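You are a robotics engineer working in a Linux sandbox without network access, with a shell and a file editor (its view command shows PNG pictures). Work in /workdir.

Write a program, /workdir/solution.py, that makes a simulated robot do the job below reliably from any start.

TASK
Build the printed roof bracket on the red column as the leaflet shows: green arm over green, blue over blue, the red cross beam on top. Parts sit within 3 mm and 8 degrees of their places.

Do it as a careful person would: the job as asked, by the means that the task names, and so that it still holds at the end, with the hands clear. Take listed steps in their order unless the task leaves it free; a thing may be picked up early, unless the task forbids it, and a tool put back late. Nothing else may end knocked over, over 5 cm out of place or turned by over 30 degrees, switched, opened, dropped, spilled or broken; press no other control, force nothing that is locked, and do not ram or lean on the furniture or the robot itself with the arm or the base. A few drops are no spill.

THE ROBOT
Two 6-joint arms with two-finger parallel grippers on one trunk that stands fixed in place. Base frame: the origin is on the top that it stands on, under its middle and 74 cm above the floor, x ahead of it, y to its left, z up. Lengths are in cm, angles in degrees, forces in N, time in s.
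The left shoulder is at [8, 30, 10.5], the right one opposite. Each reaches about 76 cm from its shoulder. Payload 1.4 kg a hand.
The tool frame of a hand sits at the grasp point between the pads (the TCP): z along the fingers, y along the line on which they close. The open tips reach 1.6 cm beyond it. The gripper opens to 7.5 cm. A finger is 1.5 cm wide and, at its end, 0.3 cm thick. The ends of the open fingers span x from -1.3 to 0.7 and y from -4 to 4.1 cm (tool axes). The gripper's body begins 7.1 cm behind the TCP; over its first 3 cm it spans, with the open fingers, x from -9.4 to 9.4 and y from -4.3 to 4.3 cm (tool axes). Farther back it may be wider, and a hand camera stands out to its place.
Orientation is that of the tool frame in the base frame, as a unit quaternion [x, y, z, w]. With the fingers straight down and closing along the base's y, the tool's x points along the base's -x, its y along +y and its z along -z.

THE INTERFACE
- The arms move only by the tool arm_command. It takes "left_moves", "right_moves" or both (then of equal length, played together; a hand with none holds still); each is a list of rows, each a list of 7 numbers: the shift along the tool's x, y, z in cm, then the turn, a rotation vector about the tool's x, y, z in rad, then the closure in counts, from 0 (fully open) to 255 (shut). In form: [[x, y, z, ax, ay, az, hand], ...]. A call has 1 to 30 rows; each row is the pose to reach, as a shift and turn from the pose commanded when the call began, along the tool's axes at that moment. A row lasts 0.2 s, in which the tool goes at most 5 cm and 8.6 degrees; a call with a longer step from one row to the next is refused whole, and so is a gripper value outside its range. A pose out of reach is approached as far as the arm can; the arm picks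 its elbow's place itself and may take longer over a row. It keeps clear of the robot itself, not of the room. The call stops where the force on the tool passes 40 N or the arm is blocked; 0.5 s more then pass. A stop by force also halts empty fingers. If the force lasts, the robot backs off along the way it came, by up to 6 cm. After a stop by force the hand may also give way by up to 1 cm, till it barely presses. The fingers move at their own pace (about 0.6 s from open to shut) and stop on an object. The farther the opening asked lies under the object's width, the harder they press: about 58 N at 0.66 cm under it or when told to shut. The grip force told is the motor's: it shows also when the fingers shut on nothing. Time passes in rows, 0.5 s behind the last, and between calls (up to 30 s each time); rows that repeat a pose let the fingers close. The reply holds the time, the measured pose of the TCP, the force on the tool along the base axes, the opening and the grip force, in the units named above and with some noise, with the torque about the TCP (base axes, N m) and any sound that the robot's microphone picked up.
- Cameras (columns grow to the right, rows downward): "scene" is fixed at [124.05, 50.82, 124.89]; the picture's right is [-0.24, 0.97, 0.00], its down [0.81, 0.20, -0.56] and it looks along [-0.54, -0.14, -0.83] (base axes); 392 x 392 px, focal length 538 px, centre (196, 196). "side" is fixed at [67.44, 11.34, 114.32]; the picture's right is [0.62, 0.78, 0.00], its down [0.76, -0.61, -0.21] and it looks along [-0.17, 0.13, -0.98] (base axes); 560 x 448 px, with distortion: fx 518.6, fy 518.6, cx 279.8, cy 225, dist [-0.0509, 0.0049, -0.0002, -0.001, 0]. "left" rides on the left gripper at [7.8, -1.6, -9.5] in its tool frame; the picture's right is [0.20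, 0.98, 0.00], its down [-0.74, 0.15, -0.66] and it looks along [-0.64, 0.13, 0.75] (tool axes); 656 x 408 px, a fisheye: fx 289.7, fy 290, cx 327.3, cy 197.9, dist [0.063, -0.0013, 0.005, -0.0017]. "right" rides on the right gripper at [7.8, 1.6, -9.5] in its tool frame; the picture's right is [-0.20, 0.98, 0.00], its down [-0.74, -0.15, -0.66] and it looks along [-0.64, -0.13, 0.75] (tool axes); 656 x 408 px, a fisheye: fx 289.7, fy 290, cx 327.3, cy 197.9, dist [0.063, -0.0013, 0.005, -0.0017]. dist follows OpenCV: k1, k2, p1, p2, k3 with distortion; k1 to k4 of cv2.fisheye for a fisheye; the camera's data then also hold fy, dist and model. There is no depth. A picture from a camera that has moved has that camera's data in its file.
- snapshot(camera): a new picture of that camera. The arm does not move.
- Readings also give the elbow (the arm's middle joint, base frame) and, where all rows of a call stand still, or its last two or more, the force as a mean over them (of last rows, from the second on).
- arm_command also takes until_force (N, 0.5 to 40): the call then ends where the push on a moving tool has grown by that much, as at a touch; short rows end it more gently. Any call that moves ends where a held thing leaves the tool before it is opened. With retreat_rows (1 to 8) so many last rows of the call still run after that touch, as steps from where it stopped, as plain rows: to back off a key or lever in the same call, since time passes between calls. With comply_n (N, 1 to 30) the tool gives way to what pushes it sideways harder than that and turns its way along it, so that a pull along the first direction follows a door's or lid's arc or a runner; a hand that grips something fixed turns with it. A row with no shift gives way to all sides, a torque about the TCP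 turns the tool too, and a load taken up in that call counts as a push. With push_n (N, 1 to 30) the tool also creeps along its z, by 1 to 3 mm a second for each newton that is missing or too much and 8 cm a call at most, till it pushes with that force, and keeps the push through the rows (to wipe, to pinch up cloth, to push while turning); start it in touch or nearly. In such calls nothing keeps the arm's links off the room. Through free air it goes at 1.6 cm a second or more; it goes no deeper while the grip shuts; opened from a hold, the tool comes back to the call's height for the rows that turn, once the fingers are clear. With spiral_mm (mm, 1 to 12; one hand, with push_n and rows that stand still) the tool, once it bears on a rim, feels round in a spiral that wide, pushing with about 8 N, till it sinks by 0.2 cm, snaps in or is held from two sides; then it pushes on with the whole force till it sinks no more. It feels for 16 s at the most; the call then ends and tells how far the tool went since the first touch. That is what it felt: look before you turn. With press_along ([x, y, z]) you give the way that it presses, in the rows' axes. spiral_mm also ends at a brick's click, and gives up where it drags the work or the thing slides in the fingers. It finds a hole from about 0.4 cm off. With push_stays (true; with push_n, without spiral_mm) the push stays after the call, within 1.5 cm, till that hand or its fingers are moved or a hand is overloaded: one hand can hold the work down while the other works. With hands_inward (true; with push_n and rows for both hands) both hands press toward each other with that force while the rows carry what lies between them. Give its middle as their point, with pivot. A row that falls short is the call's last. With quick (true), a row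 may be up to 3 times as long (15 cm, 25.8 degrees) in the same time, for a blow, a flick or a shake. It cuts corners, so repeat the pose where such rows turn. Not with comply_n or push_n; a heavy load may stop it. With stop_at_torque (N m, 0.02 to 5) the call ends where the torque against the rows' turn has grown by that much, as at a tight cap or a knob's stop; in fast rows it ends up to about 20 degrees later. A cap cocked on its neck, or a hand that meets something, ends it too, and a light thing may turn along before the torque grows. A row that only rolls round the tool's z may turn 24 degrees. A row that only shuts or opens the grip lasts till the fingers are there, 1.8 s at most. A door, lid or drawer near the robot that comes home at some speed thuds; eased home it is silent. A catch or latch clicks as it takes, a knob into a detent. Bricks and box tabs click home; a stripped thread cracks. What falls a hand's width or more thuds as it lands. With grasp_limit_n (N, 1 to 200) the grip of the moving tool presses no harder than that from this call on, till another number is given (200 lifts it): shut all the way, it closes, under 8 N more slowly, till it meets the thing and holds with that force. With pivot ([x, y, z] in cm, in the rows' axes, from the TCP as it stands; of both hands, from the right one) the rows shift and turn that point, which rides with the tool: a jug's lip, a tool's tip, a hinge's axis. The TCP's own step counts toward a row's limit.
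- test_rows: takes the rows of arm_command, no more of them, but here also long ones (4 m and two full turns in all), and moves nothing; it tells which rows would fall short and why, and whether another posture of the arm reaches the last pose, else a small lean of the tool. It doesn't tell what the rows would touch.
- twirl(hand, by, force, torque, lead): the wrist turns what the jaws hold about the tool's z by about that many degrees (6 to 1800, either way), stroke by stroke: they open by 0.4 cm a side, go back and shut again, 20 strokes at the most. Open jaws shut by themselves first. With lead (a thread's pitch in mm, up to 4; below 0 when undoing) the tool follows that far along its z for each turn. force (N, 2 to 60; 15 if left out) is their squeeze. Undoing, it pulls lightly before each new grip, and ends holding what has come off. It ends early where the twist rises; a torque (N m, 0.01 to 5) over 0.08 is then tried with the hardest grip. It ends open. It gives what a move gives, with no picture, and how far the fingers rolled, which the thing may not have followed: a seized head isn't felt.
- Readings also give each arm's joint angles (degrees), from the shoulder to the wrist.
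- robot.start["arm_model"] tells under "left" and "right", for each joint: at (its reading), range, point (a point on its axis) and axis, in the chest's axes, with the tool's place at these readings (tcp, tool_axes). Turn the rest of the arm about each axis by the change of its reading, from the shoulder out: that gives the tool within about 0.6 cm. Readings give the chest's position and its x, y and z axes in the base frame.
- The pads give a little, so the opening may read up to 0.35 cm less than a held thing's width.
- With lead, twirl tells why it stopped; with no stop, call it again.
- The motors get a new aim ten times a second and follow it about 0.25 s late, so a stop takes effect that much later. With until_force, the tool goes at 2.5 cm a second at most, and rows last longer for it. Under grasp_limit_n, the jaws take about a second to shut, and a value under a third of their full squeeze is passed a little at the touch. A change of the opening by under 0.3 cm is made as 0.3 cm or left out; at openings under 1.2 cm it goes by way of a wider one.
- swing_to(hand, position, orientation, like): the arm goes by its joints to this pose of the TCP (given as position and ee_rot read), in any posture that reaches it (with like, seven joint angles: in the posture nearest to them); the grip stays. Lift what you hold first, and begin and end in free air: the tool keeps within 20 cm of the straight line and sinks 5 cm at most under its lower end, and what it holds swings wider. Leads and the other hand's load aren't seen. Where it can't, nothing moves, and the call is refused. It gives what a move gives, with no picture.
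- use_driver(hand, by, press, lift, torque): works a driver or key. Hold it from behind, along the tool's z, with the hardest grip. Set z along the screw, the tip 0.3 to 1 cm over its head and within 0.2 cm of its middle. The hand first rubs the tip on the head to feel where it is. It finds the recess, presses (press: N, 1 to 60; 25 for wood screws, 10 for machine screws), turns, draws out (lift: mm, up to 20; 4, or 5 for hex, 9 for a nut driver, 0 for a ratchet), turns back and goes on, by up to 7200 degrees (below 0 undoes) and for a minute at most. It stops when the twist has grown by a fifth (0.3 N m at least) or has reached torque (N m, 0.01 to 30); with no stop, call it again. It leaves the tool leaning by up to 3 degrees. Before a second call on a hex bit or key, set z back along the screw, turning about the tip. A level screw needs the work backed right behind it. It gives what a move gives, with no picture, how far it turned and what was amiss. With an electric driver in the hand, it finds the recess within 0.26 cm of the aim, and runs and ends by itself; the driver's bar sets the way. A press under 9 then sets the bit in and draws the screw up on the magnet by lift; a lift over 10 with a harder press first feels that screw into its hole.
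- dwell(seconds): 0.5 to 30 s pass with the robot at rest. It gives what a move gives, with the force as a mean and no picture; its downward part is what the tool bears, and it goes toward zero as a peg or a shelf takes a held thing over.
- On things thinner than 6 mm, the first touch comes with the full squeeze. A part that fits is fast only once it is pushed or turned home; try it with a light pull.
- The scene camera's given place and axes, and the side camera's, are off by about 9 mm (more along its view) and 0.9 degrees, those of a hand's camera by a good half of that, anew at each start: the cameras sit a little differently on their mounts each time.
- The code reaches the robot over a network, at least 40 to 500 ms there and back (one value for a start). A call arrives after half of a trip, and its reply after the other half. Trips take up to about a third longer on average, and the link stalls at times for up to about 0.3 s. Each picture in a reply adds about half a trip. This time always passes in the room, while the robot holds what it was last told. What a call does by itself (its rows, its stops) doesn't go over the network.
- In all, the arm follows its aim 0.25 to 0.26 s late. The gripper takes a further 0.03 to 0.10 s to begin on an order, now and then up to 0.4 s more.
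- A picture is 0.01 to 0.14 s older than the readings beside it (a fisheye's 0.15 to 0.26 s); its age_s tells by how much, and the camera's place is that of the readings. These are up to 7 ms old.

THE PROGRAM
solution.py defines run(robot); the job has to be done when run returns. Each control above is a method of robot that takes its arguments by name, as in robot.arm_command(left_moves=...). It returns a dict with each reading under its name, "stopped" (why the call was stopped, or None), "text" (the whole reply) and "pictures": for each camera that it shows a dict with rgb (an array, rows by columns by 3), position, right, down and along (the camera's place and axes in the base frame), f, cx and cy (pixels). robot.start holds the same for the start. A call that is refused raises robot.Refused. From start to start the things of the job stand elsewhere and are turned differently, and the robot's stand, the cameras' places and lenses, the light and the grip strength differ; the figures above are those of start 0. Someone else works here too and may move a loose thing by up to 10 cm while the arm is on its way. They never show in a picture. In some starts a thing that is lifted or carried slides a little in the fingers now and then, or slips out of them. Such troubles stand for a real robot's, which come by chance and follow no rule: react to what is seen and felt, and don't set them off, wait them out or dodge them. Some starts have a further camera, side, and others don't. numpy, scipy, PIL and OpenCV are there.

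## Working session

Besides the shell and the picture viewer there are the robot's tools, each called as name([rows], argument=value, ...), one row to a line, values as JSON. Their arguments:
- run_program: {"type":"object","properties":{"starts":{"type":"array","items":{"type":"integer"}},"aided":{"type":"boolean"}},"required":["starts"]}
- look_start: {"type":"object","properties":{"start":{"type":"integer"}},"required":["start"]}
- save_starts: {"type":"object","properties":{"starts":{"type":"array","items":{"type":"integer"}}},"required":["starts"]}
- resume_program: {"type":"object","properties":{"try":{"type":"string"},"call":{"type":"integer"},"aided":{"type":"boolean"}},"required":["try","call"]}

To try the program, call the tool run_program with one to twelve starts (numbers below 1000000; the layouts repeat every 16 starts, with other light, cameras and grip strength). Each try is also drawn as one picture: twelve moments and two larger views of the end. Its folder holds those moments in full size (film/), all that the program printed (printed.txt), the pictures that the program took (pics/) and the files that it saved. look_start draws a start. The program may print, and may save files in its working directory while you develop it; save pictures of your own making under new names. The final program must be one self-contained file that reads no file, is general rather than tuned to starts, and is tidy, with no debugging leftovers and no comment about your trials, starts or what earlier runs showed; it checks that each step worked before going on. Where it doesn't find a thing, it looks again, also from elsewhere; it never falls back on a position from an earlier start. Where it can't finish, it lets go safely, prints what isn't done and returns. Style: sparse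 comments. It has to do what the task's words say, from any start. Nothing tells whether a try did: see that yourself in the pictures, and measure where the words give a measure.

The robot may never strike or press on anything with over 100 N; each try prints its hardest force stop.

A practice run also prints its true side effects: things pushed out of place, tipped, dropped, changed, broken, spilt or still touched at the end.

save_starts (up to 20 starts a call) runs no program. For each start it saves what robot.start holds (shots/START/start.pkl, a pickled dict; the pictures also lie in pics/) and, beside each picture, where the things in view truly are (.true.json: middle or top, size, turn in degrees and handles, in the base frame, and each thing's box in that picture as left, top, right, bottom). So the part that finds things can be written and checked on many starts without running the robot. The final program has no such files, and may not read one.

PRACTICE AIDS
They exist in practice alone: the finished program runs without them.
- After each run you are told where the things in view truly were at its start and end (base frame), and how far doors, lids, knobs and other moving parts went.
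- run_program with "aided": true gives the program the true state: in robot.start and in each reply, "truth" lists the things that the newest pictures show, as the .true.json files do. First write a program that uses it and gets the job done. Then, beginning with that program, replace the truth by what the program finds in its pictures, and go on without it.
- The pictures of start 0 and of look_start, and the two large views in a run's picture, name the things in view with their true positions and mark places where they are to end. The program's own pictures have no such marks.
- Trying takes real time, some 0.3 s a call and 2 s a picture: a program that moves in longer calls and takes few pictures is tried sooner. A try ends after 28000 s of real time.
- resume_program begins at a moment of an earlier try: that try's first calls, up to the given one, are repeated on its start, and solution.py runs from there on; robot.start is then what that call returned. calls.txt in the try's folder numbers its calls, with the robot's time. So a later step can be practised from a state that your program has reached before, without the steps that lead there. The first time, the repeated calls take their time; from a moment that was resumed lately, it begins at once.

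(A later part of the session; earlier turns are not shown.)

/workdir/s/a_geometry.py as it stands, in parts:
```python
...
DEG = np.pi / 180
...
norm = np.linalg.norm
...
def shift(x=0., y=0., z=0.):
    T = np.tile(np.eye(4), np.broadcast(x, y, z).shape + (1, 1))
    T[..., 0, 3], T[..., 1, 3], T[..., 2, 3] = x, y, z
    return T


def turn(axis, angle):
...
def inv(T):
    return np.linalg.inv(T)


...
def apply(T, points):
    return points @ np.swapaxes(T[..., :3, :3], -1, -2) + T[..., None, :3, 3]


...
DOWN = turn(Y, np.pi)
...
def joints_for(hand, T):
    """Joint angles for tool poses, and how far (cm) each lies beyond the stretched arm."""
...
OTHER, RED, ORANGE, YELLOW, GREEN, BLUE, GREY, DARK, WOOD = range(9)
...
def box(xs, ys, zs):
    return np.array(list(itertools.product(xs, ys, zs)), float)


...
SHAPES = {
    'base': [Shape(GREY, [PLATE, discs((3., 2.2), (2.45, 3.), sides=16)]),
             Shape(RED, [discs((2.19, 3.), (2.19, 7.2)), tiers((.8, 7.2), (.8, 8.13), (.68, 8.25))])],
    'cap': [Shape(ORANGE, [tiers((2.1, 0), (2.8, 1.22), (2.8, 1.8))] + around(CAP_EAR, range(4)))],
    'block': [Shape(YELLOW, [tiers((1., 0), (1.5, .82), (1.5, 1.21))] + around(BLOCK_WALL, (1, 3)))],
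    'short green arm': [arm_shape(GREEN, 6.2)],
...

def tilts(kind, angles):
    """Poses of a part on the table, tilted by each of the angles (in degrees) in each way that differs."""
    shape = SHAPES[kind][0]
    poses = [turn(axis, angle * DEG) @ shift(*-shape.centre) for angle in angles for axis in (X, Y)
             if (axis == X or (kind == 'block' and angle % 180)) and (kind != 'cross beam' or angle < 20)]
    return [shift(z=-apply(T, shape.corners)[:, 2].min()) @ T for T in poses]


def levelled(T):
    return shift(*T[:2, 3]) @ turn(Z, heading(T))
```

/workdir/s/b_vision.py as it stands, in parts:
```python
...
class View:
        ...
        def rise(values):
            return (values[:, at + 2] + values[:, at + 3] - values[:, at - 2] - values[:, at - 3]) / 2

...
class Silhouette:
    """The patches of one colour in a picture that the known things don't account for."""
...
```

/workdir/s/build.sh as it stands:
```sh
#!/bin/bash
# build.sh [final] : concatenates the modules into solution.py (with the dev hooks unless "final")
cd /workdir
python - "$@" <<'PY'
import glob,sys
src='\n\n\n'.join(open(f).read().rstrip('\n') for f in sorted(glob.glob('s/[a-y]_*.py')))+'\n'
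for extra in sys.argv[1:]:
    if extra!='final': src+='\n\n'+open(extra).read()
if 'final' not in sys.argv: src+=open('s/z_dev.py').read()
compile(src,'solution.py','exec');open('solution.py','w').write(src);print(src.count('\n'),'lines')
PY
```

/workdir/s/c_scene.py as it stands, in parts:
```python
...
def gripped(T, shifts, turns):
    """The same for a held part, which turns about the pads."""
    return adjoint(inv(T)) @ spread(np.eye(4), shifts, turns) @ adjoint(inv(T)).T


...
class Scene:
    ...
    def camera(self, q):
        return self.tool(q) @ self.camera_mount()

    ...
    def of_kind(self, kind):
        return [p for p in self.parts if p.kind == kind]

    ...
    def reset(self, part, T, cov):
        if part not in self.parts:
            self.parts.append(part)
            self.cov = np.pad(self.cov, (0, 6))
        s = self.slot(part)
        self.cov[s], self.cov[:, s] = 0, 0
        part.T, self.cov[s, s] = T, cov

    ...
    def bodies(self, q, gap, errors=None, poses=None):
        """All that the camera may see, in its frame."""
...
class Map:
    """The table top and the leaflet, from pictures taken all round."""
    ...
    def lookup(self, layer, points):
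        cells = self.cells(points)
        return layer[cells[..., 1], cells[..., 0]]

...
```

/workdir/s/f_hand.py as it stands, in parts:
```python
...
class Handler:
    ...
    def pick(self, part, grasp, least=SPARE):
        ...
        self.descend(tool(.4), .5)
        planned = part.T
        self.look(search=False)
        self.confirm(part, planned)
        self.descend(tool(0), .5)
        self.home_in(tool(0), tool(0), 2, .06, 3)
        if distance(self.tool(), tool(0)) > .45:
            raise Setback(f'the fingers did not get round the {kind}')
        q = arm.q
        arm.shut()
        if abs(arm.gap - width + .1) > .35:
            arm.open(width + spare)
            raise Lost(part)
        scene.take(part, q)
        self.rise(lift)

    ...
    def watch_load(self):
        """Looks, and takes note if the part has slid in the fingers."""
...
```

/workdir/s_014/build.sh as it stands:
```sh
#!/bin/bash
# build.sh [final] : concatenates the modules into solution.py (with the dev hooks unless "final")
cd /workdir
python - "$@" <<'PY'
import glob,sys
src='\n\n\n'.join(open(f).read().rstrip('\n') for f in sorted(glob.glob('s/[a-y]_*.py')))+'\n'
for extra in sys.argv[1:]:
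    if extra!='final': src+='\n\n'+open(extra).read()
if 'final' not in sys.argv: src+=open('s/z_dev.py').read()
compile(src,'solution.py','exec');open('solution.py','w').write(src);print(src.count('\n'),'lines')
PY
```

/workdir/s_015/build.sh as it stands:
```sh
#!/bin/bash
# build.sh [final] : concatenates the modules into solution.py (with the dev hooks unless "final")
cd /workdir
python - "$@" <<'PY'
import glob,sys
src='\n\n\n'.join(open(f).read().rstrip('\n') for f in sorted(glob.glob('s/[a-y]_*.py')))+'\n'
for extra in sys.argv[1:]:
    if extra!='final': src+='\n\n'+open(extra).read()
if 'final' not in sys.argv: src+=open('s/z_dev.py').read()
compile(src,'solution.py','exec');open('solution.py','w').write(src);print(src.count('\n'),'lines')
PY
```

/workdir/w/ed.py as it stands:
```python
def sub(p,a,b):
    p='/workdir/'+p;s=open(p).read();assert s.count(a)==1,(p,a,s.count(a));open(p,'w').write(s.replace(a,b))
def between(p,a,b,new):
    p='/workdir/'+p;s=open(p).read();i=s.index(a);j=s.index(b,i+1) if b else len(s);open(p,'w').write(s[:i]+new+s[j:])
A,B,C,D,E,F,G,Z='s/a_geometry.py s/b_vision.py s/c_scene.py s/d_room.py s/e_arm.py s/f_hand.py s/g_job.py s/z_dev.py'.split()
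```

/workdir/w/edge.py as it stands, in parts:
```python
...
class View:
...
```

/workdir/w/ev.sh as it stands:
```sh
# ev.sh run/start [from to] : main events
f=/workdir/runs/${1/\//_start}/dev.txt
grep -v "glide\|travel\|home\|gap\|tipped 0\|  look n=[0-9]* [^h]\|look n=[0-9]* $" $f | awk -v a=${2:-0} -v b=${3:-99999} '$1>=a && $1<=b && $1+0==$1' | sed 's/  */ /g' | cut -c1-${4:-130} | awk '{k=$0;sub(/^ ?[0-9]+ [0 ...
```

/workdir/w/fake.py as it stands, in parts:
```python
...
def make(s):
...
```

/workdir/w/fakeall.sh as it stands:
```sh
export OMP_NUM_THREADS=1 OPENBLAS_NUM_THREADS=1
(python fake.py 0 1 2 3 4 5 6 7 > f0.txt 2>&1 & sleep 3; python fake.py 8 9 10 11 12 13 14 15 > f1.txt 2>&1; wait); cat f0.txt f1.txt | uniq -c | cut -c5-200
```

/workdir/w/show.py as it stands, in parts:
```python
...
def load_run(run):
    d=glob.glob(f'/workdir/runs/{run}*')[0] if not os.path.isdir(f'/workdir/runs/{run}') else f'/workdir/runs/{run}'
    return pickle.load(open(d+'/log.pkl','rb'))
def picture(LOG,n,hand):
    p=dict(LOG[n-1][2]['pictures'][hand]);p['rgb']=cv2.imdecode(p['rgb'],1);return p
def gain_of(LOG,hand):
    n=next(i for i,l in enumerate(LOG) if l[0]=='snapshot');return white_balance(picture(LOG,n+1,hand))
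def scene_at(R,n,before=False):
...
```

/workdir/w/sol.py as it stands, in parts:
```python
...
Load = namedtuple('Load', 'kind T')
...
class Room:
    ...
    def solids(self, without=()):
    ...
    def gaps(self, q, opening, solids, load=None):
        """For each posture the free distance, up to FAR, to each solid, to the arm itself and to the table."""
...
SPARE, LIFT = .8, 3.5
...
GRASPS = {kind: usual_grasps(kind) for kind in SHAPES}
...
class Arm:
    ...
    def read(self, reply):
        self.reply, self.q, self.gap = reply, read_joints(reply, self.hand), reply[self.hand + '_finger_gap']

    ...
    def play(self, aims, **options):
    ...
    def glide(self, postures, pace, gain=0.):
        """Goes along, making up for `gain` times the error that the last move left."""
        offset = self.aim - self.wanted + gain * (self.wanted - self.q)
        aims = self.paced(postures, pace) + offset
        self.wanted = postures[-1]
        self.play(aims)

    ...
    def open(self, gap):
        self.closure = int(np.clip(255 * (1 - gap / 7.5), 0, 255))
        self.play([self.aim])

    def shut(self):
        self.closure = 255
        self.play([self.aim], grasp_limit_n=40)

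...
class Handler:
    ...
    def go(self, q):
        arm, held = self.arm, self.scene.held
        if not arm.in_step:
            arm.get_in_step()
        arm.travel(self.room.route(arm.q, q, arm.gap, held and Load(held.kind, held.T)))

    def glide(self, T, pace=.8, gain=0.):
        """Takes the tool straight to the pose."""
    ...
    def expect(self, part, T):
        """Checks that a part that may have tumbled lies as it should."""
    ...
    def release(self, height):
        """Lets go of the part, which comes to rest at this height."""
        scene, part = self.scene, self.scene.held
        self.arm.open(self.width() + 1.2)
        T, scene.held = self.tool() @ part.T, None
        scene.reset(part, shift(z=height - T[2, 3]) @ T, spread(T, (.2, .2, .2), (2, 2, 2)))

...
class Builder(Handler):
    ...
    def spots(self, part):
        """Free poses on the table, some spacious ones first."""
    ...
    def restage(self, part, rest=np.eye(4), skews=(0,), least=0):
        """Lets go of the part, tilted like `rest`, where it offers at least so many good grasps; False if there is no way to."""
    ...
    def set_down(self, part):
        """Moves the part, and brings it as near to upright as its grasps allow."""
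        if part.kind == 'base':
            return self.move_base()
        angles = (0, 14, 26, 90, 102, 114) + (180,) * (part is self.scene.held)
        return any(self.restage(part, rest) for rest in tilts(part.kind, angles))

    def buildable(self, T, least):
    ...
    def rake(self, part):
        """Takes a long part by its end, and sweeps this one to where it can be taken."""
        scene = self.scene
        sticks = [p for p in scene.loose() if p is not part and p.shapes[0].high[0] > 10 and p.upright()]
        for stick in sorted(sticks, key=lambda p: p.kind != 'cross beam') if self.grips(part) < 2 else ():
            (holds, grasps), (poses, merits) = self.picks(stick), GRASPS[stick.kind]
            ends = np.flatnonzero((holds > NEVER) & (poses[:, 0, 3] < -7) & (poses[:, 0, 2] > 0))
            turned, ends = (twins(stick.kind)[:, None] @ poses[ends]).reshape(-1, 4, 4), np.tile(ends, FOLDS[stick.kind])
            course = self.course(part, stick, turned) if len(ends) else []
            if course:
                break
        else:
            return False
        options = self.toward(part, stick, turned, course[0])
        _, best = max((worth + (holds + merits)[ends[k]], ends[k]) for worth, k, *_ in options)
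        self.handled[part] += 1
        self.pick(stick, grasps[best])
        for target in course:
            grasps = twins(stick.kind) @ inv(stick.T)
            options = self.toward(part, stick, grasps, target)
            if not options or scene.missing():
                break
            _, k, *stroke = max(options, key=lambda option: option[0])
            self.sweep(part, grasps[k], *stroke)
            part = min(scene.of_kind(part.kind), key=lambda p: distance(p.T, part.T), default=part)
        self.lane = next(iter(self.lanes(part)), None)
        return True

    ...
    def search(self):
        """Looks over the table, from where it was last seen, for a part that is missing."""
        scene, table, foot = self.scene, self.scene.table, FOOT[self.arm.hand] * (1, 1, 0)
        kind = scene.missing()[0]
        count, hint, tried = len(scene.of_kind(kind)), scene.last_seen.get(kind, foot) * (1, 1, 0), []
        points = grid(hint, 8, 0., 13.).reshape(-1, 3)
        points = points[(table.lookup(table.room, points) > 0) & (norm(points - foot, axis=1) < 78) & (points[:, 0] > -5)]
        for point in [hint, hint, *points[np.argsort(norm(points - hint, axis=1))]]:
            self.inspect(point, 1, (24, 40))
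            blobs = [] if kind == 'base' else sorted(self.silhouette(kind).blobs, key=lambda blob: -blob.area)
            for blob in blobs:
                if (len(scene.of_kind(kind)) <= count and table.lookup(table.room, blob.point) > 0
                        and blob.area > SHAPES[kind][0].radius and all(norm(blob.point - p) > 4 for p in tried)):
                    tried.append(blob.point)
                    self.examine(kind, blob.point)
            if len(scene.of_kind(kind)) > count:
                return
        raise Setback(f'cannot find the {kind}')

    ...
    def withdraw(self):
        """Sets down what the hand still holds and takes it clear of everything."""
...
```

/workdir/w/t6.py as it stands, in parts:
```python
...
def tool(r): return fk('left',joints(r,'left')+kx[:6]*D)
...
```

```bash
cd /workdir/w && cat > gf3.py <<'E'
from show import *
R=load_run('028_start84');st,LOG,ST,leaf,h=R;g=gain_of(LOG,h)
np.set_printoptions(precision=1,suppress=True)
for n in range(136,180,2):
    sc,q,gap=scene_at(R,n);v=View(picture(LOG,n,h),g)
    s=Silhouette(v,sc.camera(q),sc.bodies(q,gap),YELLOW)
    print(n,[(b.point[:2],round(b.area,1)) for b in s.blobs if b.area>.8])
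print(SHAPES['block'][0].radius)
views=[]
for S in ST[:11]:
    views.append((View(picture(LOG,S[0],h),g),S[1]))
sc,q,gap=scene_at(R,ST[10][0]);m=Map(sc,views)
for y in range(60,10,-4): print(y,[int(m.lookup(m.room,np.array([x,y,0.]))) for x in range(56,92,3)])
E
python gf3.py | cut -c1-200
```

```text
136 [(array([73.6, 30.1]), np.float64(7.3))]
138 [(array([74.2, 31. ]), np.float64(11.2))]
140 [(array([74.1, 30.9]), np.float64(5.9))]
142 [(array([75. , 31.8]), np.float64(7.9))]
144 []
146 []
148 [(array([74.7, 31.4]), np.float64(9.9))]
150 []
152 []
154 []
156 []
158 [(array([76.7, 29.3]), np.float64(4.5))]
160 [(array([74.3, 30.6]), np.float64(8.2))]
162 [(array([74.5, 30.4]), np.float64(5.0))]
164 []
166 [(array([74.8, 30.9]), np.float64(8.7))]
168 []
170 [(array([74.2, 29.7]), np.float64(4.0))]
172 [(array([75.7, 30.7]), np.float64(10.0))]
174 [(array([74.1, 30.1]), np.float64(9.3))]
176 [(array([75.7, 30.7]), np.float64(6.0))]
178 []
2.366960075708925
60 [12, 14, 16, 18, 16, 14, 12, 10, 8, 6, 4, 2]
56 [14, 17, 19, 21, 19, 17, 15, 13, 11, 9, 6, 4]
52 [17, 19, 21, 19, 17, 15, 13, 10, 8, 6, 4, 2]
48 [19, 21, 18, 16, 14, 12, 10, 8, 6, 3, 2, 0]
44 [20, 18, 16, 13, 11, 9, 7, 5, 3, 1, 0, 0]
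40 [17, 15, 13, 11, 9, 6, 4, 2, 1, 0, 0, 0]
36 [14, 12, 10, 8, 6, 4, 2, 0, 0, 0, 0, 0]
32 [11, 9, 7, 5, 3, 1, 0, 0, 0, 0, 0, 0]
28 [9, 6, 4, 2, 0, 0, 0, 0, 0, 0, 0, 0]
24 [6, 4, 2, 0, 0, 0, 0, 0, 0, 0, 0, 0]
20 [3, 1, 0, 0, 0, 0, 0, 0, 0, 0, 0, 0]
16 [1, 0, 0, 0, 0, 0, 0, 0, 0, 0, 0, 0]
12 [0, 0, 0, 0, 0, 0, 0, 0, 0, 0, 0, 0]
```

View /workdir/w/a.png

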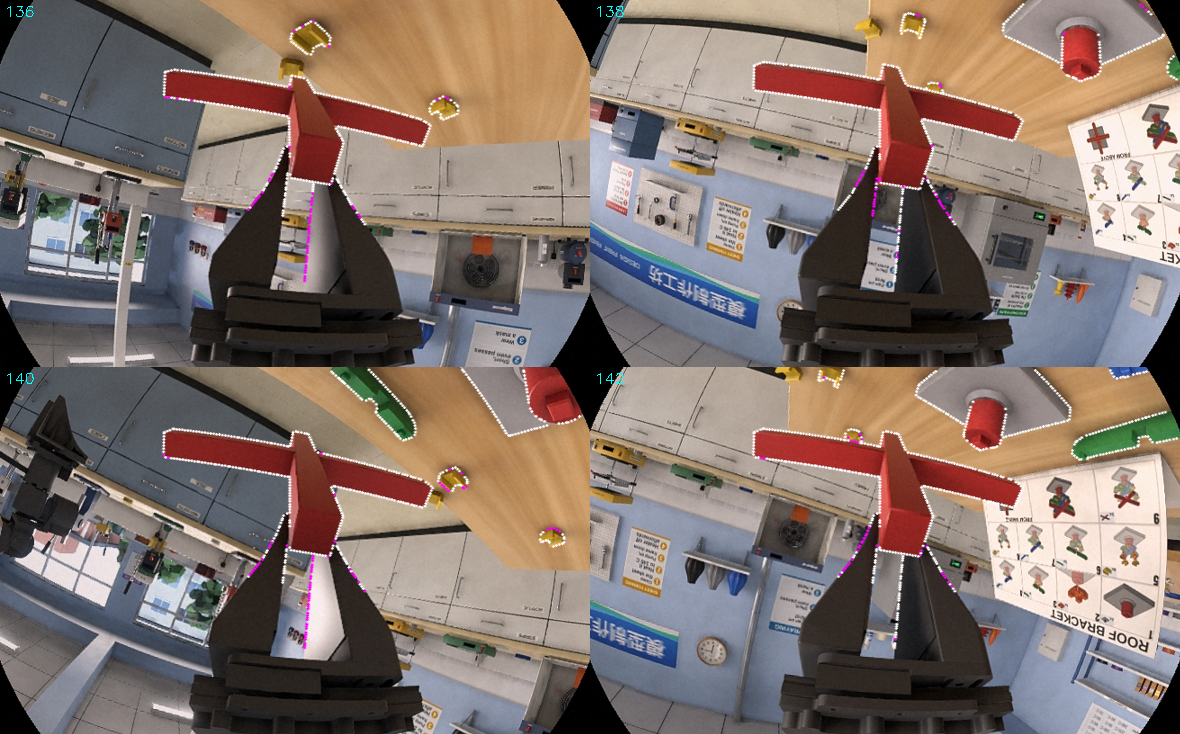

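```bash
cd /workdir/w && cat > e1.py <<'E'
from ed import *
sub(E,'''    def shut(self):
        self.closure = 255
        self.play([self.aim], grasp_limit_n=40)''','''    def shut(self, force=40):
        self.closure = 255
        self.play([self.aim], grasp_limit_n=force)''')
sub(F,'''        q = arm.q
        arm.shut()
''','''        q = arm.q
        # Taken far from its middle, a part would swing down in a lighter grip.
        arm.shut(70 if width > 1 and norm(grasp[:2, 3]) > 4.5 else 40)
''')
between(A,'def tilts(','def levelled','''def resting(kind, R):
    """The pose of a part that is turned by R and touches the table."""
    T = R @ shift(*-SHAPES[kind][0].centre)
    return shift(z=-apply(T, SHAPES[kind][0].corners)[:, 2].min()) @ T


def tilts(kind, angles):
    """Poses of a part on the table, tilted by each of the angles (in degrees) in each way that differs."""
    return [resting(kind, turn(axis, angle * DEG)) for angle in angles for axis in (X, Y)
            if (axis == X or (kind == 'block' and angle % 180)) and (kind != 'cross beam' or angle < 20)]


''')
sub(G,'''        angles = (0, 14, 26, 90, 102, 114) + (180,) * (part is self.scene.held)
        return any(self.restage(part, rest) for rest in tilts(part.kind, angles))
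''','''        rests = tilts(part.kind, (0, 14, 26, 90, 102, 114))
        if part is self.scene.held:
            rests += [resting(part.kind, turn(Y, angle * DEG)) for angle in (14, 26, 38, 50, 180)]
        return any(self.restage(part, rest) for rest in rests)
''')
sub(G,'''        for target in course:
            grasps = twins''','''        for target in course:
            self.watch_load()
            grasps = twins''')
sub(G,'''                if (len(scene.of_kind(kind)) <= count and table.lookup(table.room, blob.point) > 0
                        and blob.area''','''                on_table = table.lookup(table.room, blob.point + box((-2, 2), (-2, 2), [0])).any()
                if (len(scene.of_kind(kind)) <= count and on_table
                        and blob.area''')
E
python e1.py && cd .. && s/build.sh && grep -n "def bring" -A3 s/f_hand.py | head -3; grep -n "call" runs/028_start84/calls.txt | head -3; sed -n '1,3p;130,137p' runs/028_start84/calls.txt | cut -c1-150
```

```text
2609 lines
347:    def bring(self, goal, depth=0.):
348-        """Brings the held part close over goal(), into which it is to sink by `depth`; tells the headroom there."""
349-        scene, part = self.scene, self.scene.held
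1 3.4 s arm_command
2 4.3 s swing_to
3 5.8 s arm_command
130 248.9 s arm_command
131 250.9 s arm_command
132 253.8 s arm_command
133 260.8 s arm_command
134 260.9 s snapshot
135 263.6 s arm_command
136 263.8 s snapshot
137 268.2 s arm_command
```

```bash
cd /workdir/w && cat > sw1.py <<'E'
from fake import *
for s in map(int,sys.argv[1:]):
  for kind,x in (('cross beam',-8.3),('long blue arm',-9.6),('long green arm',-2.1)):
    for swing in (-30,25,40,60,80):
        t=time.time();b=make(s);sc=b.scene;p=sc.of_kind(kind)[0]
        G_=GRASPS[kind][0];k=np.argmin(np.abs(G_[:,0,3]-x)+3*np.abs(G_[:,0,2]-.707)+3*np.abs(G_[:,2,2]+.707)+np.abs(G_[:,2,3]-1.8))
        T=turn(Y,swing*DEG)@inv(G_[k]);sc.reset(p,T,gripped(T,(.1,.1,.1),(1,1,1)));sc.held=p;b.arm.closure=255;b.arm.width=b.arm.gap=1.7
        lay=b.lay;res=[]
        b.lay=lambda T:(res.append(np.degrees(np.arccos(T[2,2])).round()),lay(T))
        b.withdraw()
        print(s,kind,swing,'tool z vs part x %.0f'%np.degrees(np.arcsin(-inv(T)[2,2])),res,sc.held is None,'t%.0f'%(time.time()-t),flush=True)
E
export OMP_NUM_THREADS=1; (python sw1.py 4 > f0.txt 2>&1 & python sw1.py 10 > f1.txt 2>&1; wait); cat f0.txt f1.txt | cut -c1-150
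```

```text
4 cross beam -30 tool z vs part x 75 [np.float64(14.0)] True t1
4 cross beam 25 tool z vs part x 20 [np.float64(14.0)] True t1
4 cross beam 40 tool z vs part x 5 [np.float64(26.0)] True t1
4 cross beam 60 tool z vs part x -15 [np.float64(50.0)] True t2
the hand could not be taken clear
4 cross beam 80 tool z vs part x -35 [] False t6
4 long blue arm -30 tool z vs part x 75 [np.float64(14.0)] True t4
4 long blue arm 25 tool z vs part x 20 [np.float64(14.0)] True t1
4 long blue arm 40 tool z vs part x 5 [np.float64(26.0)] True t1
4 long blue arm 60 tool z vs part x -15 [np.float64(50.0)] True t2
the hand could not be taken clear
4 long blue arm 80 tool z vs part x -35 [] False t5
4 long green arm -30 tool z vs part x 75 [np.float64(14.0)] True t3
4 long green arm 25 tool z vs part x 20 [np.float64(14.0)] True t1
the hand could not be taken clear
4 long green arm 40 tool z vs part x 5 [] False t11
the hand could not be taken clear
4 long green arm 60 tool z vs part x -15 [] False t4
the hand could not be taken clear
4 long green arm 80 tool z vs part x -35 [] False t4
10 cross beam -30 tool z vs part x 75 [np.float64(14.0)] True t1
10 cross beam 25 tool z vs part x 20 [np.float64(14.0)] True t1
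10 cross beam 40 tool z vs part x 5 [np.float64(26.0)] True t1
10 cross beam 60 tool z vs part x -15 [np.float64(50.0)] True t1
the hand could not be taken clear
10 cross beam 80 tool z vs part x -35 [] False t7
10 long blue arm -30 tool z vs part x 75 [np.float64(14.0)] True t3
10 long blue arm 25 tool z vs part x 20 [np.float64(14.0)] True t1
10 long blue arm 40 tool z vs part x 5 [np.float64(26.0)] True t1
10 long blue arm 60 tool z vs part x -15 [np.float64(50.0)] True t1
the hand could not be taken clear
10 long blue arm 80 tool z vs part x -35 [] False t4
10 long green arm -30 tool z vs part x 75 [np.float64(14.0)] True t3
10 long green arm 25 tool z vs part x 20 [np.float64(14.0)] True t1
the hand could not be taken clear
10 long green arm 40 tool z vs part x 5 [] False t11
the hand could not be taken clear
10 long green arm 60 tool z vs part x -15 [] False t4
the hand could not be taken clear
10 long green arm 80 tool z vs part x -35 [] False t4
```

```bash
cd /workdir/w && cp ../s_028/a_geometry.py ../s/a_geometry.py && cat > e1.py <<'E'
from ed import *
between(G,'''        rests = tilts(part.kind, (0, 14, 26, 90''','    def buildable','''        angles = (0, 14, 26, 90, 102, 114) + (180,) * (part is self.scene.held)
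        return any(self.restage(part, rest) for rest in tilts(part.kind, angles)) or (part is self.scene.held and self.let_go())

    def let_go(self):
        """Lowers the load, however it hangs, to a free spot and as flat as the hand can lean, and opens the fingers."""
        scene, part, corners = self.scene, self.scene.held, self.scene.held.shapes[0].corners
        tools = turn(Y, np.arange(-70, 71, 10) * DEG) @ DOWN
        heights = np.maximum(1.8, -apply(tools @ part.T, corners)[..., 2].min(1))
        for k, (spot, _) in itertools.product(np.argsort(heights), self.spots(part)):
            T = spot @ shift(*-apply(tools[k] @ part.T, corners).mean(0)[:2], heights[k] + .3) @ tools[k]
            q, slack = scene.joints_for(shift(z=np.array([LIFT, 0])) @ T)
            if slack.min() > DEG and self.room.gaps(q, 7.5, self.room.solids(), Load(part.kind, part.T)).min() > .15:
                self.go(q[0])
                self.glide(T, .4)
                self.release((T @ part.T)[2, 3])
                self.rise(LIFT)
                self.expect(part, levelled(part.T))
                return True
        return False

''')
E
python e1.py && cd .. && s/build.sh && cd w && python - <<'E'
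s=open('sw1.py').read()
s=s.replace("lay=b.lay;res=[]","rel=b.release;res=[]").replace("b.lay=lambda T:(res.append(np.degrees(np.arccos(T[2,2])).round()),lay(T))","b.release=lambda h:(res.append(int(np.degrees(np.arccos((b.tool()@p.T)[2,2])))),rel(h))")
open('sw1.py','w').write(s)
E
export OMP_NUM_THREADS=1; (python sw1.py 4 > f0.txt 2>&1 & sleep 2; python sw1.py 10 > f1.txt 2>&1; wait); cat f0.txt f1.txt | cut -c1-150
```

```text
2620 lines
4 cross beam -30 tool z vs part x 75 [13] True t1
4 cross beam 25 tool z vs part x 20 [14] True t1
4 cross beam 40 tool z vs part x 5 [15] True t0
4 cross beam 60 tool z vs part x -15 [155] True t0
4 cross beam 80 tool z vs part x -35 [165] True t1
4 long blue arm -30 tool z vs part x 75 [34] True t4
4 long blue arm 25 tool z vs part x 20 [9] True t1
4 long blue arm 40 tool z vs part x 5 [15] True t0
4 long blue arm 60 tool z vs part x -15 [165] True t1
4 long blue arm 80 tool z vs part x -35 [165] True t2
4 long green arm -30 tool z vs part x 75 [4] True t3
4 long green arm 25 tool z vs part x 20 [19] True t1
4 long green arm 40 tool z vs part x 5 [24] True t1
4 long green arm 60 tool z vs part x -15 [154] True t1
4 long green arm 80 tool z vs part x -35 [165] True t2
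10 cross beam -30 tool z vs part x 75 [14] True t1
10 cross beam 25 tool z vs part x 20 [14] True t1
10 cross beam 40 tool z vs part x 5 [15] True t0
10 cross beam 60 tool z vs part x -15 [155] True t1
10 cross beam 80 tool z vs part x -35 [165] True t1
10 long blue arm -30 tool z vs part x 75 [34] True t3
10 long blue arm 25 tool z vs part x 20 [9] True t0
10 long blue arm 40 tool z vs part x 5 [15] True t0
10 long blue arm 60 tool z vs part x -15 [165] True t1
10 long blue arm 80 tool z vs part x -35 [165] True t2
10 long green arm -30 tool z vs part x 75 [4] True t2
10 long green arm 25 tool z vs part x 20 [20] True t1
10 long green arm 40 tool z vs part x 5 [25] True t1
10 long green arm 60 tool z vs part x -15 [155] True t1
10 long green arm 80 tool z vs part x -35 [165] True t2
```

```bash
cd /workdir && cp -r s s_029 && awk 'length>130' s/[a-y]_*.py | wc -l; cd w && (nohup bash fakeall.sh > fa.txt 2>&1 &)
```

```text
0
```

run_program(starts=[84,95,96,98], aided=true)

```text
start 84: the program ran to its end; ended at 1308 s after 770 calls; force stops 0; side effects: none; picture: runs/029_start84/film.png
truly, at the start (base frame, cm): column base middle [45.1, 35.8, 4.1], turned 43.0 degrees; cap block middle [25.7, 10.1, 1.5], turned 120.0 degrees; short green arm middle [56.0, 19.0, 1.6], turned -100.0 degrees; short blue arm middle [41.7, 18.6, 1.6], turned 15.0 degrees; bearing block middle [30.3, 3.8, 1.1], turned -95.0 degrees; bearing block middle [27.3, -5.3, 1.1], turned 106.0 degrees; bearing block middle [38.3, 27.2, 1.1], turned -38.0 degrees; bearing block middle [47.1, 10.9, 1.1], turned -141.0 degrees; long green arm middle [26.3, 35.8, 1.6], turned 53.0 degrees; long blue arm middle [25.7, 20.3, 1.6], turned 40.0 degrees; bearing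 block middle [75.3, 41.8, 1.1], turned -130.0 degrees; bearing block middle [56.1, 29.7, 1.1], turned -28.0 degrees; bearing block middle [68.3, 30.8, 1.1], turned -147.0 degrees; bearing block middle [75.3, 52.5, 1.1], turned 164.0 degrees; cross beam middle [60.7, 53.3, 1.0], turned 94.0 degrees; leaflet middle [27.7, 62.0, 13.3], turned 50.0 degrees
truly, at the end (base frame, cm): column base middle [44.2, 45.8, 4.1], turned 41.0 degrees; cap block middle [44.2, 45.8, 8.7], turned 131.0 degrees; short green arm middle [44.3, 45.8, 10.6], turned 41.0 degrees; short blue arm middle [44.3, 45.8, 10.6], turned -49.0 degrees; bearing block middle [50.9, 51.7, 16.0], turned 42.0 degrees; bearing block middle [47.5, 42.2, 12.5], turned 131.0 degrees; bearing block middle [40.7, 42.6, 12.5], turned 41.0 degrees; bearing block middle [41.1, 49.4, 12.5], turned 131.0 degrees; long green arm middle [44.4, 45.8, 14.1], turned 41.0 degrees; long blue arm middle [44.3, 45.8, 14.1], turned 131.0 degrees; bearing block middle [47.9, 48.9, 12.5], turned 41.0 degrees; bearing block middle [38.5, 52.4, 16.0], turned -48.0 degrees; bearing block middle [50.1, 39.3, 16.0], turned 132.0 degrees; bearing block middle [37.8, 40.0, 16.0], turned -138.0 degrees; cross beam middle [44.3, 45.8, 17.2], turned -48.0 degrees; leaflet middle [27.7, 62.0, 13.3], turned 50.0 degrees
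the base does not show where it was
the cross beam cannot be put there as it is held
no room for the fingers at the cross beam
the block cannot be put there as it is held
the bracket stands
calls 770 looks 156 sim 1308 cpu 163 real 1693

start 95: the program ran to its end; ended at 1183 s after 787 calls; force stops 0; side effects: none; picture: runs/029_start95/film.png
truly, at the start (base frame, cm): column base middle [49.2, 29.6, 4.1], turned 38.0 degrees; cap block middle [24.5, 13.6, 1.5], turned -30.0 degrees; short green arm middle [34.1, -8.9, 1.6], turned -105.0 degrees; short blue arm middle [19.9, 3.1, 1.6], turned 172.0 degrees; bearing block middle [45.3, 2.9, 1.1], turned 39.0 degrees; bearing block middle [42.1, 8.7, 1.1], turned -38.0 degrees; bearing block middle [50.0, 7.7, 1.1], turned 151.0 degrees; bearing block middle [46.6, 13.6, 1.1], turned -173.0 degrees; long green arm middle [22.4, 27.5, 1.6], turned -125.0 degrees; long blue arm middle [37.3, 12.1, 1.6], turned -130.0 degrees; bearing block middle [42.7, 45.3, 1.1], turned -132.0 degrees; bearing block middle [67.3, 25.9, 1.1], turned -50.0 degrees; bearing block middle [64.3, 21.2, 1.1], turned -103.0 degrees; bearing block middle [71.3, 29.7, 1.1], turned -103.0 degrees; cross beam middle [67.4, 53.4, 1.0], turned -79.0 degrees; leaflet middle [28.2, 54.1, 13.3], turned 44.0 degrees
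truly, at the end (base frame, cm): column base middle [49.2, 29.6, 4.1], turned 38.0 degrees; cap block middle [49.1, 29.6, 8.7], turned 39.0 degrees; short green arm middle [49.1, 29.6, 10.6], turned 38.0 degrees; short blue arm middle [49.1, 29.7, 10.6], turned 128.0 degrees; bearing block middle [52.1, 25.9, 12.5], turned -52.0 degrees; bearing block middle [56.1, 35.0, 16.0], turned -142.0 degrees; bearing block middle [42.3, 24.2, 16.0], turned -142.0 degrees; bearing block middle [43.8, 36.6, 16.0], turned 128.0 degrees; long green arm middle [49.2, 29.6, 14.1], turned 38.0 degrees; long blue arm middle [49.2, 29.6, 14.1], turned 128.0 degrees; bearing block middle [46.2, 33.5, 12.5], turned 128.0 degrees; bearing block middle [54.6, 22.7, 16.0], turned -52.0 degrees; bearing block middle [52.9, 32.6, 12.5], turned 38.0 degrees; bearing block middle [45.4, 26.7, 12.5], turned -142.0 degrees; cross beam middle [49.2, 29.7, 17.2], turned -52.0 degrees; leaflet middle [28.2, 54.1, 13.3], turned 44.0 degrees
no room for the fingers at the block
the short blue arm does not go in
the short blue arm cannot be put there as it is held
the block does not go in
the long green arm does not show where it was
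the bracket stands
calls 787 looks 155 sim 1183 cpu 142 real 1562

start 96: the program ran to its end; ended at 1233 s after 794 calls; force stops 0; side effects: none; picture: runs/029_start96/film.png
truly, at the start (base frame, cm): column base middle [45.7, 35.3, 4.1], turned 47.0 degrees; cap block middle [27.4, -5.2, 1.5], turned -67.0 degrees; short green arm middle [42.2, 10.0, 1.6], turned 160.0 degrees; short blue arm middle [55.7, 22.5, 1.6], turned 134.0 degrees; bearing block middle [22.0, 7.1, 1.1], turned -74.0 degrees; bearing block middle [34.0, 7.7, 1.1], turned -26.0 degrees; bearing block middle [47.1, 21.4, 1.1], turned -22.0 degrees; bearing block middle [30.7, 33.3, 1.1], turned -31.0 degrees; long green arm middle [19.4, 22.6, 1.6], turned 25.0 degrees; long blue arm middle [32.1, 19.0, 1.6], turned 59.0 degrees; bearing block middle [57.2, 27.9, 1.1], turned -170.0 degrees; bearing block middle [33.8, 44.2, 1.1], turned 157.0 degrees; bearing block middle [74.4, 36.8, 1.1], turned 119.0 degrees; bearing block middle [71.3, 32.4, 1.1], turned 58.0 degrees; cross beam middle [61.1, 51.3, 1.0], turned 85.0 degrees; leaflet middle [27.0, 60.3, 13.3], turned 46.0 degrees
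truly, at the end (base frame, cm): column base middle [45.7, 35.3, 4.1], turned 47.0 degrees; cap block middle [45.7, 35.3, 8.7], turned 137.0 degrees; short green arm middle [45.7, 35.2, 10.6], turned -133.0 degrees; short blue arm middle [45.7, 35.2, 10.6], turned 137.0 degrees; bearing block middle [49.2, 31.9, 12.5], turned -43.0 degrees; bearing block middle [51.7, 41.7, 16.0], turned 47.0 degrees; bearing block middle [42.4, 31.7, 12.5], turned 47.0 degrees; bearing block middle [52.2, 29.2, 16.0], turned -43.0 degrees; long green arm middle [45.7, 35.2, 14.1], turned 47.0 degrees; long blue arm middle [45.7, 35.2, 14.1], turned -43.0 degrees; bearing block middle [39.7, 28.8, 16.0], turned -133.0 degrees; bearing block middle [39.3, 41.2, 16.0], turned -43.0 degrees; bearing block middle [49.0, 38.7, 12.5], turned 47.0 degrees; bearing block middle [42.2, 38.4, 12.5], turned 137.0 degrees; cross beam middle [45.7, 35.3, 17.2], turned 137.0 degrees; leaflet middle [27.0, 60.3, 13.3], turned 46.0 degrees
the short blue arm does not go in
the short blue arm does not go in
stopped in row 9 (left hand): the held thing left the tool; the commanded pose is now the measured one
the short blue arm slipped out of the fingers
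the bracket stands
calls 794 looks 159 sim 1233 cpu 130 real 1596

start 98: the program ran to its end; ended at 1213 s after 748 calls; force stops 0; side effects: none; picture: runs/029_start98/film.png
truly, at the start (base frame, cm): column base middle [45.7, 33.9, 4.1], turned 45.0 degrees; cap block middle [17.4, 6.4, 1.5], turned 159.0 degrees; short green arm middle [35.1, 19.3, 1.6], turned 27.0 degrees; short blue arm middle [44.9, 12.8, 1.6], turned 22.0 degrees; bearing block middle [29.0, 6.8, 1.1], turned -37.0 degrees; bearing block middle [52.8, 22.3, 1.1], turned 56.0 degrees; bearing block middle [34.2, 3.3, 1.1], turned -78.0 degrees; bearing block middle [20.7, -2.8, 1.1], turned -121.0 degrees; long green arm middle [25.7, 29.1, 1.6], turned -128.0 degrees; long blue arm middle [29.7, 22.6, 1.6], turned 45.0 degrees; bearing block middle [65.2, 27.3, 1.1], turned -15.0 degrees; bearing block middle [80.3, 44.2, 1.1], turned -65.0 degrees; bearing block middle [73.2, 38.7, 1.1], turned 30.0 degrees; bearing block middle [74.6, 56.1, 1.1], turned 130.0 degrees; cross beam middle [59.9, 52.3, 1.0], turned 93.0 degrees; leaflet middle [28.1, 61.1, 13.3], turned 51.0 degrees
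truly, at the end (base frame, cm): column base middle [45.7, 33.9, 4.1], turned 45.0 degrees; cap block middle [45.7, 33.8, 8.7], turned -44.0 degrees; short green arm middle [45.7, 33.8, 10.6], turned 45.0 degrees; short blue arm middle [45.7, 33.8, 10.6], turned -45.0 degrees; bearing block middle [42.3, 30.4, 12.5], turned 45.0 degrees; bearing block middle [49.1, 30.4, 12.5], turned -45.0 degrees; bearing block middle [52.0, 40.1, 16.0], turned -135.0 degrees; bearing block middle [49.0, 37.2, 12.5], turned 45.0 degrees; long green arm middle [45.7, 33.9, 14.1], turned -135.0 degrees; long blue arm middle [45.7, 33.8, 14.1], turned -45.0 degrees; bearing block middle [51.9, 27.6, 16.0], turned 135.0 degrees; bearing block middle [39.5, 40.0, 16.0], turned -45.0 degrees; bearing block middle [42.3, 37.2, 12.4], turned 135.0 degrees; bearing block middle [39.5, 27.7, 16.0], turned -135.0 degrees; cross beam middle [45.7, 33.9, 17.2], turned 135.0 degrees; leaflet middle [28.1, 61.1, 13.3], turned 51.0 degrees
the short green arm does not show where it was
the block does not go in
the bracket stands
calls 748 looks 157 sim 1212 cpu 152 real 1589
```

```bash
cd /workdir/w && cat fa.txt | cut -c1-140; for s in 95 96; do n=$(grep -m1 "PICK.*short blue" ../runs/029_start$s/dev.txt | awk '{print $1}'); m=$(grep "PLACED 2 " ../runs/029_start$s/dev.txt | tail -1| awk '{print $1}'); echo == $s; grep "PLACED 1 " ../runs/029_start$s/dev.txt;  bash ev.sh 029/$s $n $m 125 | tail -42; done
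```

```text
  1 0 B* B* CB SW^65>59/12 SW59>52/8 B* CB SW^69>57/12 B* C SG SB B B B B LG LB B B B B CB calls 348 rows 2457 t55
  1 1 B* B* B* B* CB SW^69>57/12 B* C SG SB B B B B LG LB B B B B CB calls 335 rows 2333 t62
  1 2 B* B* CB ARC68>57/12 B* CB ARC73>66/12 SW^66>57/9 B* CB ARC76>70/12 ARC70>62/12 SW62>58/5 C SG SB B B B B LG LB B B B B CB calls 382 r
  1 3 B* B* B* B* C SG SB B B B B LG LB B B B B CB calls 298 rows 2054 t53
  1 4 B* B* CB ARC51>47/6 B* CB SW^70>58/12 B* CB SW73>63/12 SW^63>57/6 B* C SG SB B B B B LG LB B B B B CB calls 385 rows 2743 t100
  1 5 B* B* CB ARC66>55/12 B* CB SW70>60/12 SW^60>56/4 B* CB ARC76>70/12 SW70>60/12 B* C SG SB B B B B LG LB B B B B CB calls 391 rows 2852 
  1 6 B B* B* B* B* B* C SG SB B B B B LG LB B B B B CB* CB calls 347 rows 2448 t33
  1 7 B* CB* CB ARC69>64/12 CB ARC64>62/3 B* C SG SB B B B B LG LB B B B B CB calls 326 rows 2185 t50
  1 8 B* B* CB* CB SW^69>60/11 SW^60>55/6 B* C SG SB B B B B LG LB B B B B CB calls 326 rows 2388 t66
  1 9 B* CB* B* CB ARC75>69/12 ARC69>62/12 SW^62>51/11 B* C SG SB B B B B LG LB B B B B CB calls 333 rows 2446 t67
  1 10 B* C SG SB B B B B LG LB B B B B* B CB calls 268 rows 1755 t21
  1 11 B* C SG SB B B B B LG LB B B B B CB calls 253 rows 1710 t33
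  1 12 B* CB ARC67>56/12 B* C SG SB B B B B LG LB B B B B CB calls 290 rows 1987 t52
  1 13 B* CB SW^66>66/6 ARC66>57/9 C SG SB B B B B LG LB B B B* B B CB calls 296 rows 1978 t67
  1 14 B* B* B* CB ARC74>67/12 SW^67>56/12 B* C SG SB B B B B LG LB B B B B CB calls 326 rows 2404 t69
  1 15 B* CB SW61>57/5 LB SW^57>53/5 SW^53>52/2 B* CB SW^65>54/12 B* C SG SB B B B B LG LB B B B B CB calls 354 rows 2565 t103
== 95
 282  473.5 PLACED 1 short green arm [-0.6 -0.2 0.3 -0.1 -0.1 0.1] goal [-0.4 0.1 0.3 -0.0 0.0 0.1] (0.9518072289156626, 83)
 282 473.5 PLACED 1 short green arm [-0.6 -0.2 0.3 -0.1 -0.1 0.1] goal [-0.4 0.1 0.3 -0.0 0.0 0.1] (0.9518072289156626, 83)
 282 473.5 PICK short blue arm [18.52 2.72 -0.01] grasp [-3.36 0. 2.04] lean 23 [-63. 8. 119. 36. 19. 52.]
 296 494.1 PUT [48.16 28.77 9.05] tilt 0
 297 494.1 look n=15 held 0.88/100 [-0.8 1.1 2.0 -0.0 -1.4 2.4] B:0.67/36 B:0.61/28
 300 498.8 look n=15 held 0.88/122 [-2.1 1.2 2.8 -0.6 -0.7 2.1] B:0.62/32 C0:0.66/35
 304 504.2 look n=15 held 0.96/112 [-2.8 1.2 3.2 -1.0 -0.2 2.0] B:0.69/32
 312 520.0 WIGGLE short blue arm [0.4 -0.3 3.8 0.0 0.0 0.0]
 312 520.0 SETBACK the short blue arm does not go in
 313 522.1 PUT [48.07 28.81 9.05] tilt 0
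 314 522.1 look n=15 held 0.91/116 [-2.8 1.1 3.2 -1.0 0.1 1.7] B:0.69/36 B:0.60/30
 314 522.1 SETBACK the short blue arm cannot be put there as it is held
 314 522.1 PUT [23.45 10.32 0. ] tilt 0
 315 522.1 look n=15 held 0.91/113 [-2.7 1.1 3.1 -1.1 0.1 1.7] B:0.63/30
 318 529.0 look n=15 held 0.93/123 [-2.9 1.1 2.9 -1.0 0.2 1.6]
 325 539.7 PICK short blue arm [23.51 10.81 -0.01] grasp [ 5.64 -0. 2.04] lean 22 [ -31. 4. 123. 55. -20. -103.]
 339 558.6 PUT [48. 28.79 9.06] tilt 0
 340 558.6 look n=15 held 0.97/40 [-0.8 0.1 -0.6 0.0 0.4 0.3] B:0.68/41
 343 563.6 look n=15 held 0.95/41 [-0.9 0.2 -0.5 -0.0 0.9 0.3] B:0.69/35 B:0.61/23 B:0.58/31
 347 568.9 look n=15 held 0.97/32 [-1.1 0.2 -0.4 -0.1 0.7 0.4] B:0.59/29 B:0.67/30
 369 593.6 PLACED 2 short blue arm [0.3 -0.1 0.4 -0.2 0.1 -0.2] goal [0.9 -0.3 0.4 0.0 -0.0 0.1] (1.0, 78)
 369 593.6 PICK block [29.94 22.06 0. ] grasp [ 0.64 -0. 2.14] lean 22 [-13. 0. 127. 51. -20. -92.]
== 96
 277  462.4 PLACED 1 short green arm [-0.6 0.6 0.3 0.3 -0.3 0.2] goal [-0.2 0.3 0.3 -0.0 -0.0 0.1] (0.9540229885057471, 87)
 277 462.4 PLACED 1 short green arm [-0.6 0.6 0.3 0.3 -0.3 0.2] goal [-0.2 0.3 0.3 -0.0 -0.0 0.1] (0.9540229885057471, 87)
 277 462.4 PICK short blue arm [54.59 22.95 0.01] grasp [-3.36 0. 2.04] lean 23 [-10. 52. 52. 54. -15. -33.]
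 291 484.2 PUT [44.4 35.7 9.03] tilt 0
 292 484.2 look n=15 held 0.72/123 [14.1 0.8 -4.7 0.7 -2.8 1.7]
 295 488.5 look n=15 held 0.77/123 [7.1 0.8 -1.9 0.8 -4.7 2.5]
 299 494.9 look n=15 held 0.77/115 [7.3 0.7 -2.0 0.7 -4.7 2.6] B:0.60/40
 313 517.9 WIGGLE short blue arm [1.9 -0.9 2.6 0.0 0.0 0.0]
 313 517.9 SETBACK the short blue arm does not go in
 314 520.1 PUT [44.29 35.66 9.04] tilt 0
 315 520.1 look n=15 held 0.79/124 [7.5 0.6 -2.2 0.6 -4.6 2.5] B:0.63/38
 318 522.5 look n=15 held 0.82/120 [7.6 0.6 -2.3 0.5 -4.6 2.6]
 322 527.9 look n=15 held 0.80/121 [7.7 0.5 -2.4 0.4 -4.5 2.5] B:0.54/39
 332 546.0 WIGGLE short blue arm [0.0 -0.8 -4.2 0.0 0.0 0.0]
 338 558.9 WIGGLE short blue arm [2.3 0.7 2.4 0.0 0.0 0.0]
 338 558.9 SETBACK the short blue arm does not go in
 339 561.1 PUT [37.28 45.81 0. ] tilt 0
 340 561.1 look n=15 held 0.82/121 [7.8 0.5 -2.5 0.4 -4.5 2.5] B:0.59/37
 343 568.0 look n=15 held 0.78/124 [7.8 0.4 -2.8 0.4 -4.5 2.5]
 350 578.8 PICK short blue arm [37.69 46.42 -0.01] grasp [ 5.49 -0. 2.49] lean 7 [ 24. 15. 109. 46. 3. 31.]
 365 598.1 STOPPED stopped in row 9 (left hand): the held thing left the tool; the commanded pose is now the measured one Non
 365 598.1 SETBACK stopped in row 9 (left hand): the held thing left the tool; the commanded pose is now the measured one
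 365 598.1 SEARCH ['short blue arm']
 377 624.0 ADOPT True short blue arm [37.4 46.25 1.53] up [-0. -0. 1.]
 383 641.0 AUDIT
 383 641.0 PICK short blue arm [37.4 46.24 -0.01] grasp [-5.57 0. 2.12] lean 15 [ 22. 9. 117. 37. 7. 32.]
 399 662.9 PUT [44.35 35.7 9.02] tilt 0
 400 662.9 look n=15 held 1.00/42 [0.5 0.3 -0.3 0.2 0.4 0.5]
 403 668.1 look n=15 held 0.83/36 [0.4 0.4 -0.4 0.1 0.6 0.5] B:0.52/29 B:0.58/26
 407 673.9 look n=15 held 0.76/41 [0.3 0.4 -0.3 0.0 1.0 0.5] B:0.58/31 B:0.65/20
 422 693.1 PLACED 2 short blue arm [-0.4 -0.2 0.1 -0.2 0.2 -0.3] goal [-0.1 0.1 0.1 -0.0 -0.0 -0.0] (1.0, 85)
 422 693.1 PICK block [44.29 15.61 0. ] grasp [-0.64 0. 2.14] lean 22 [-24. 31. 87. 54. 20. 79.]
```

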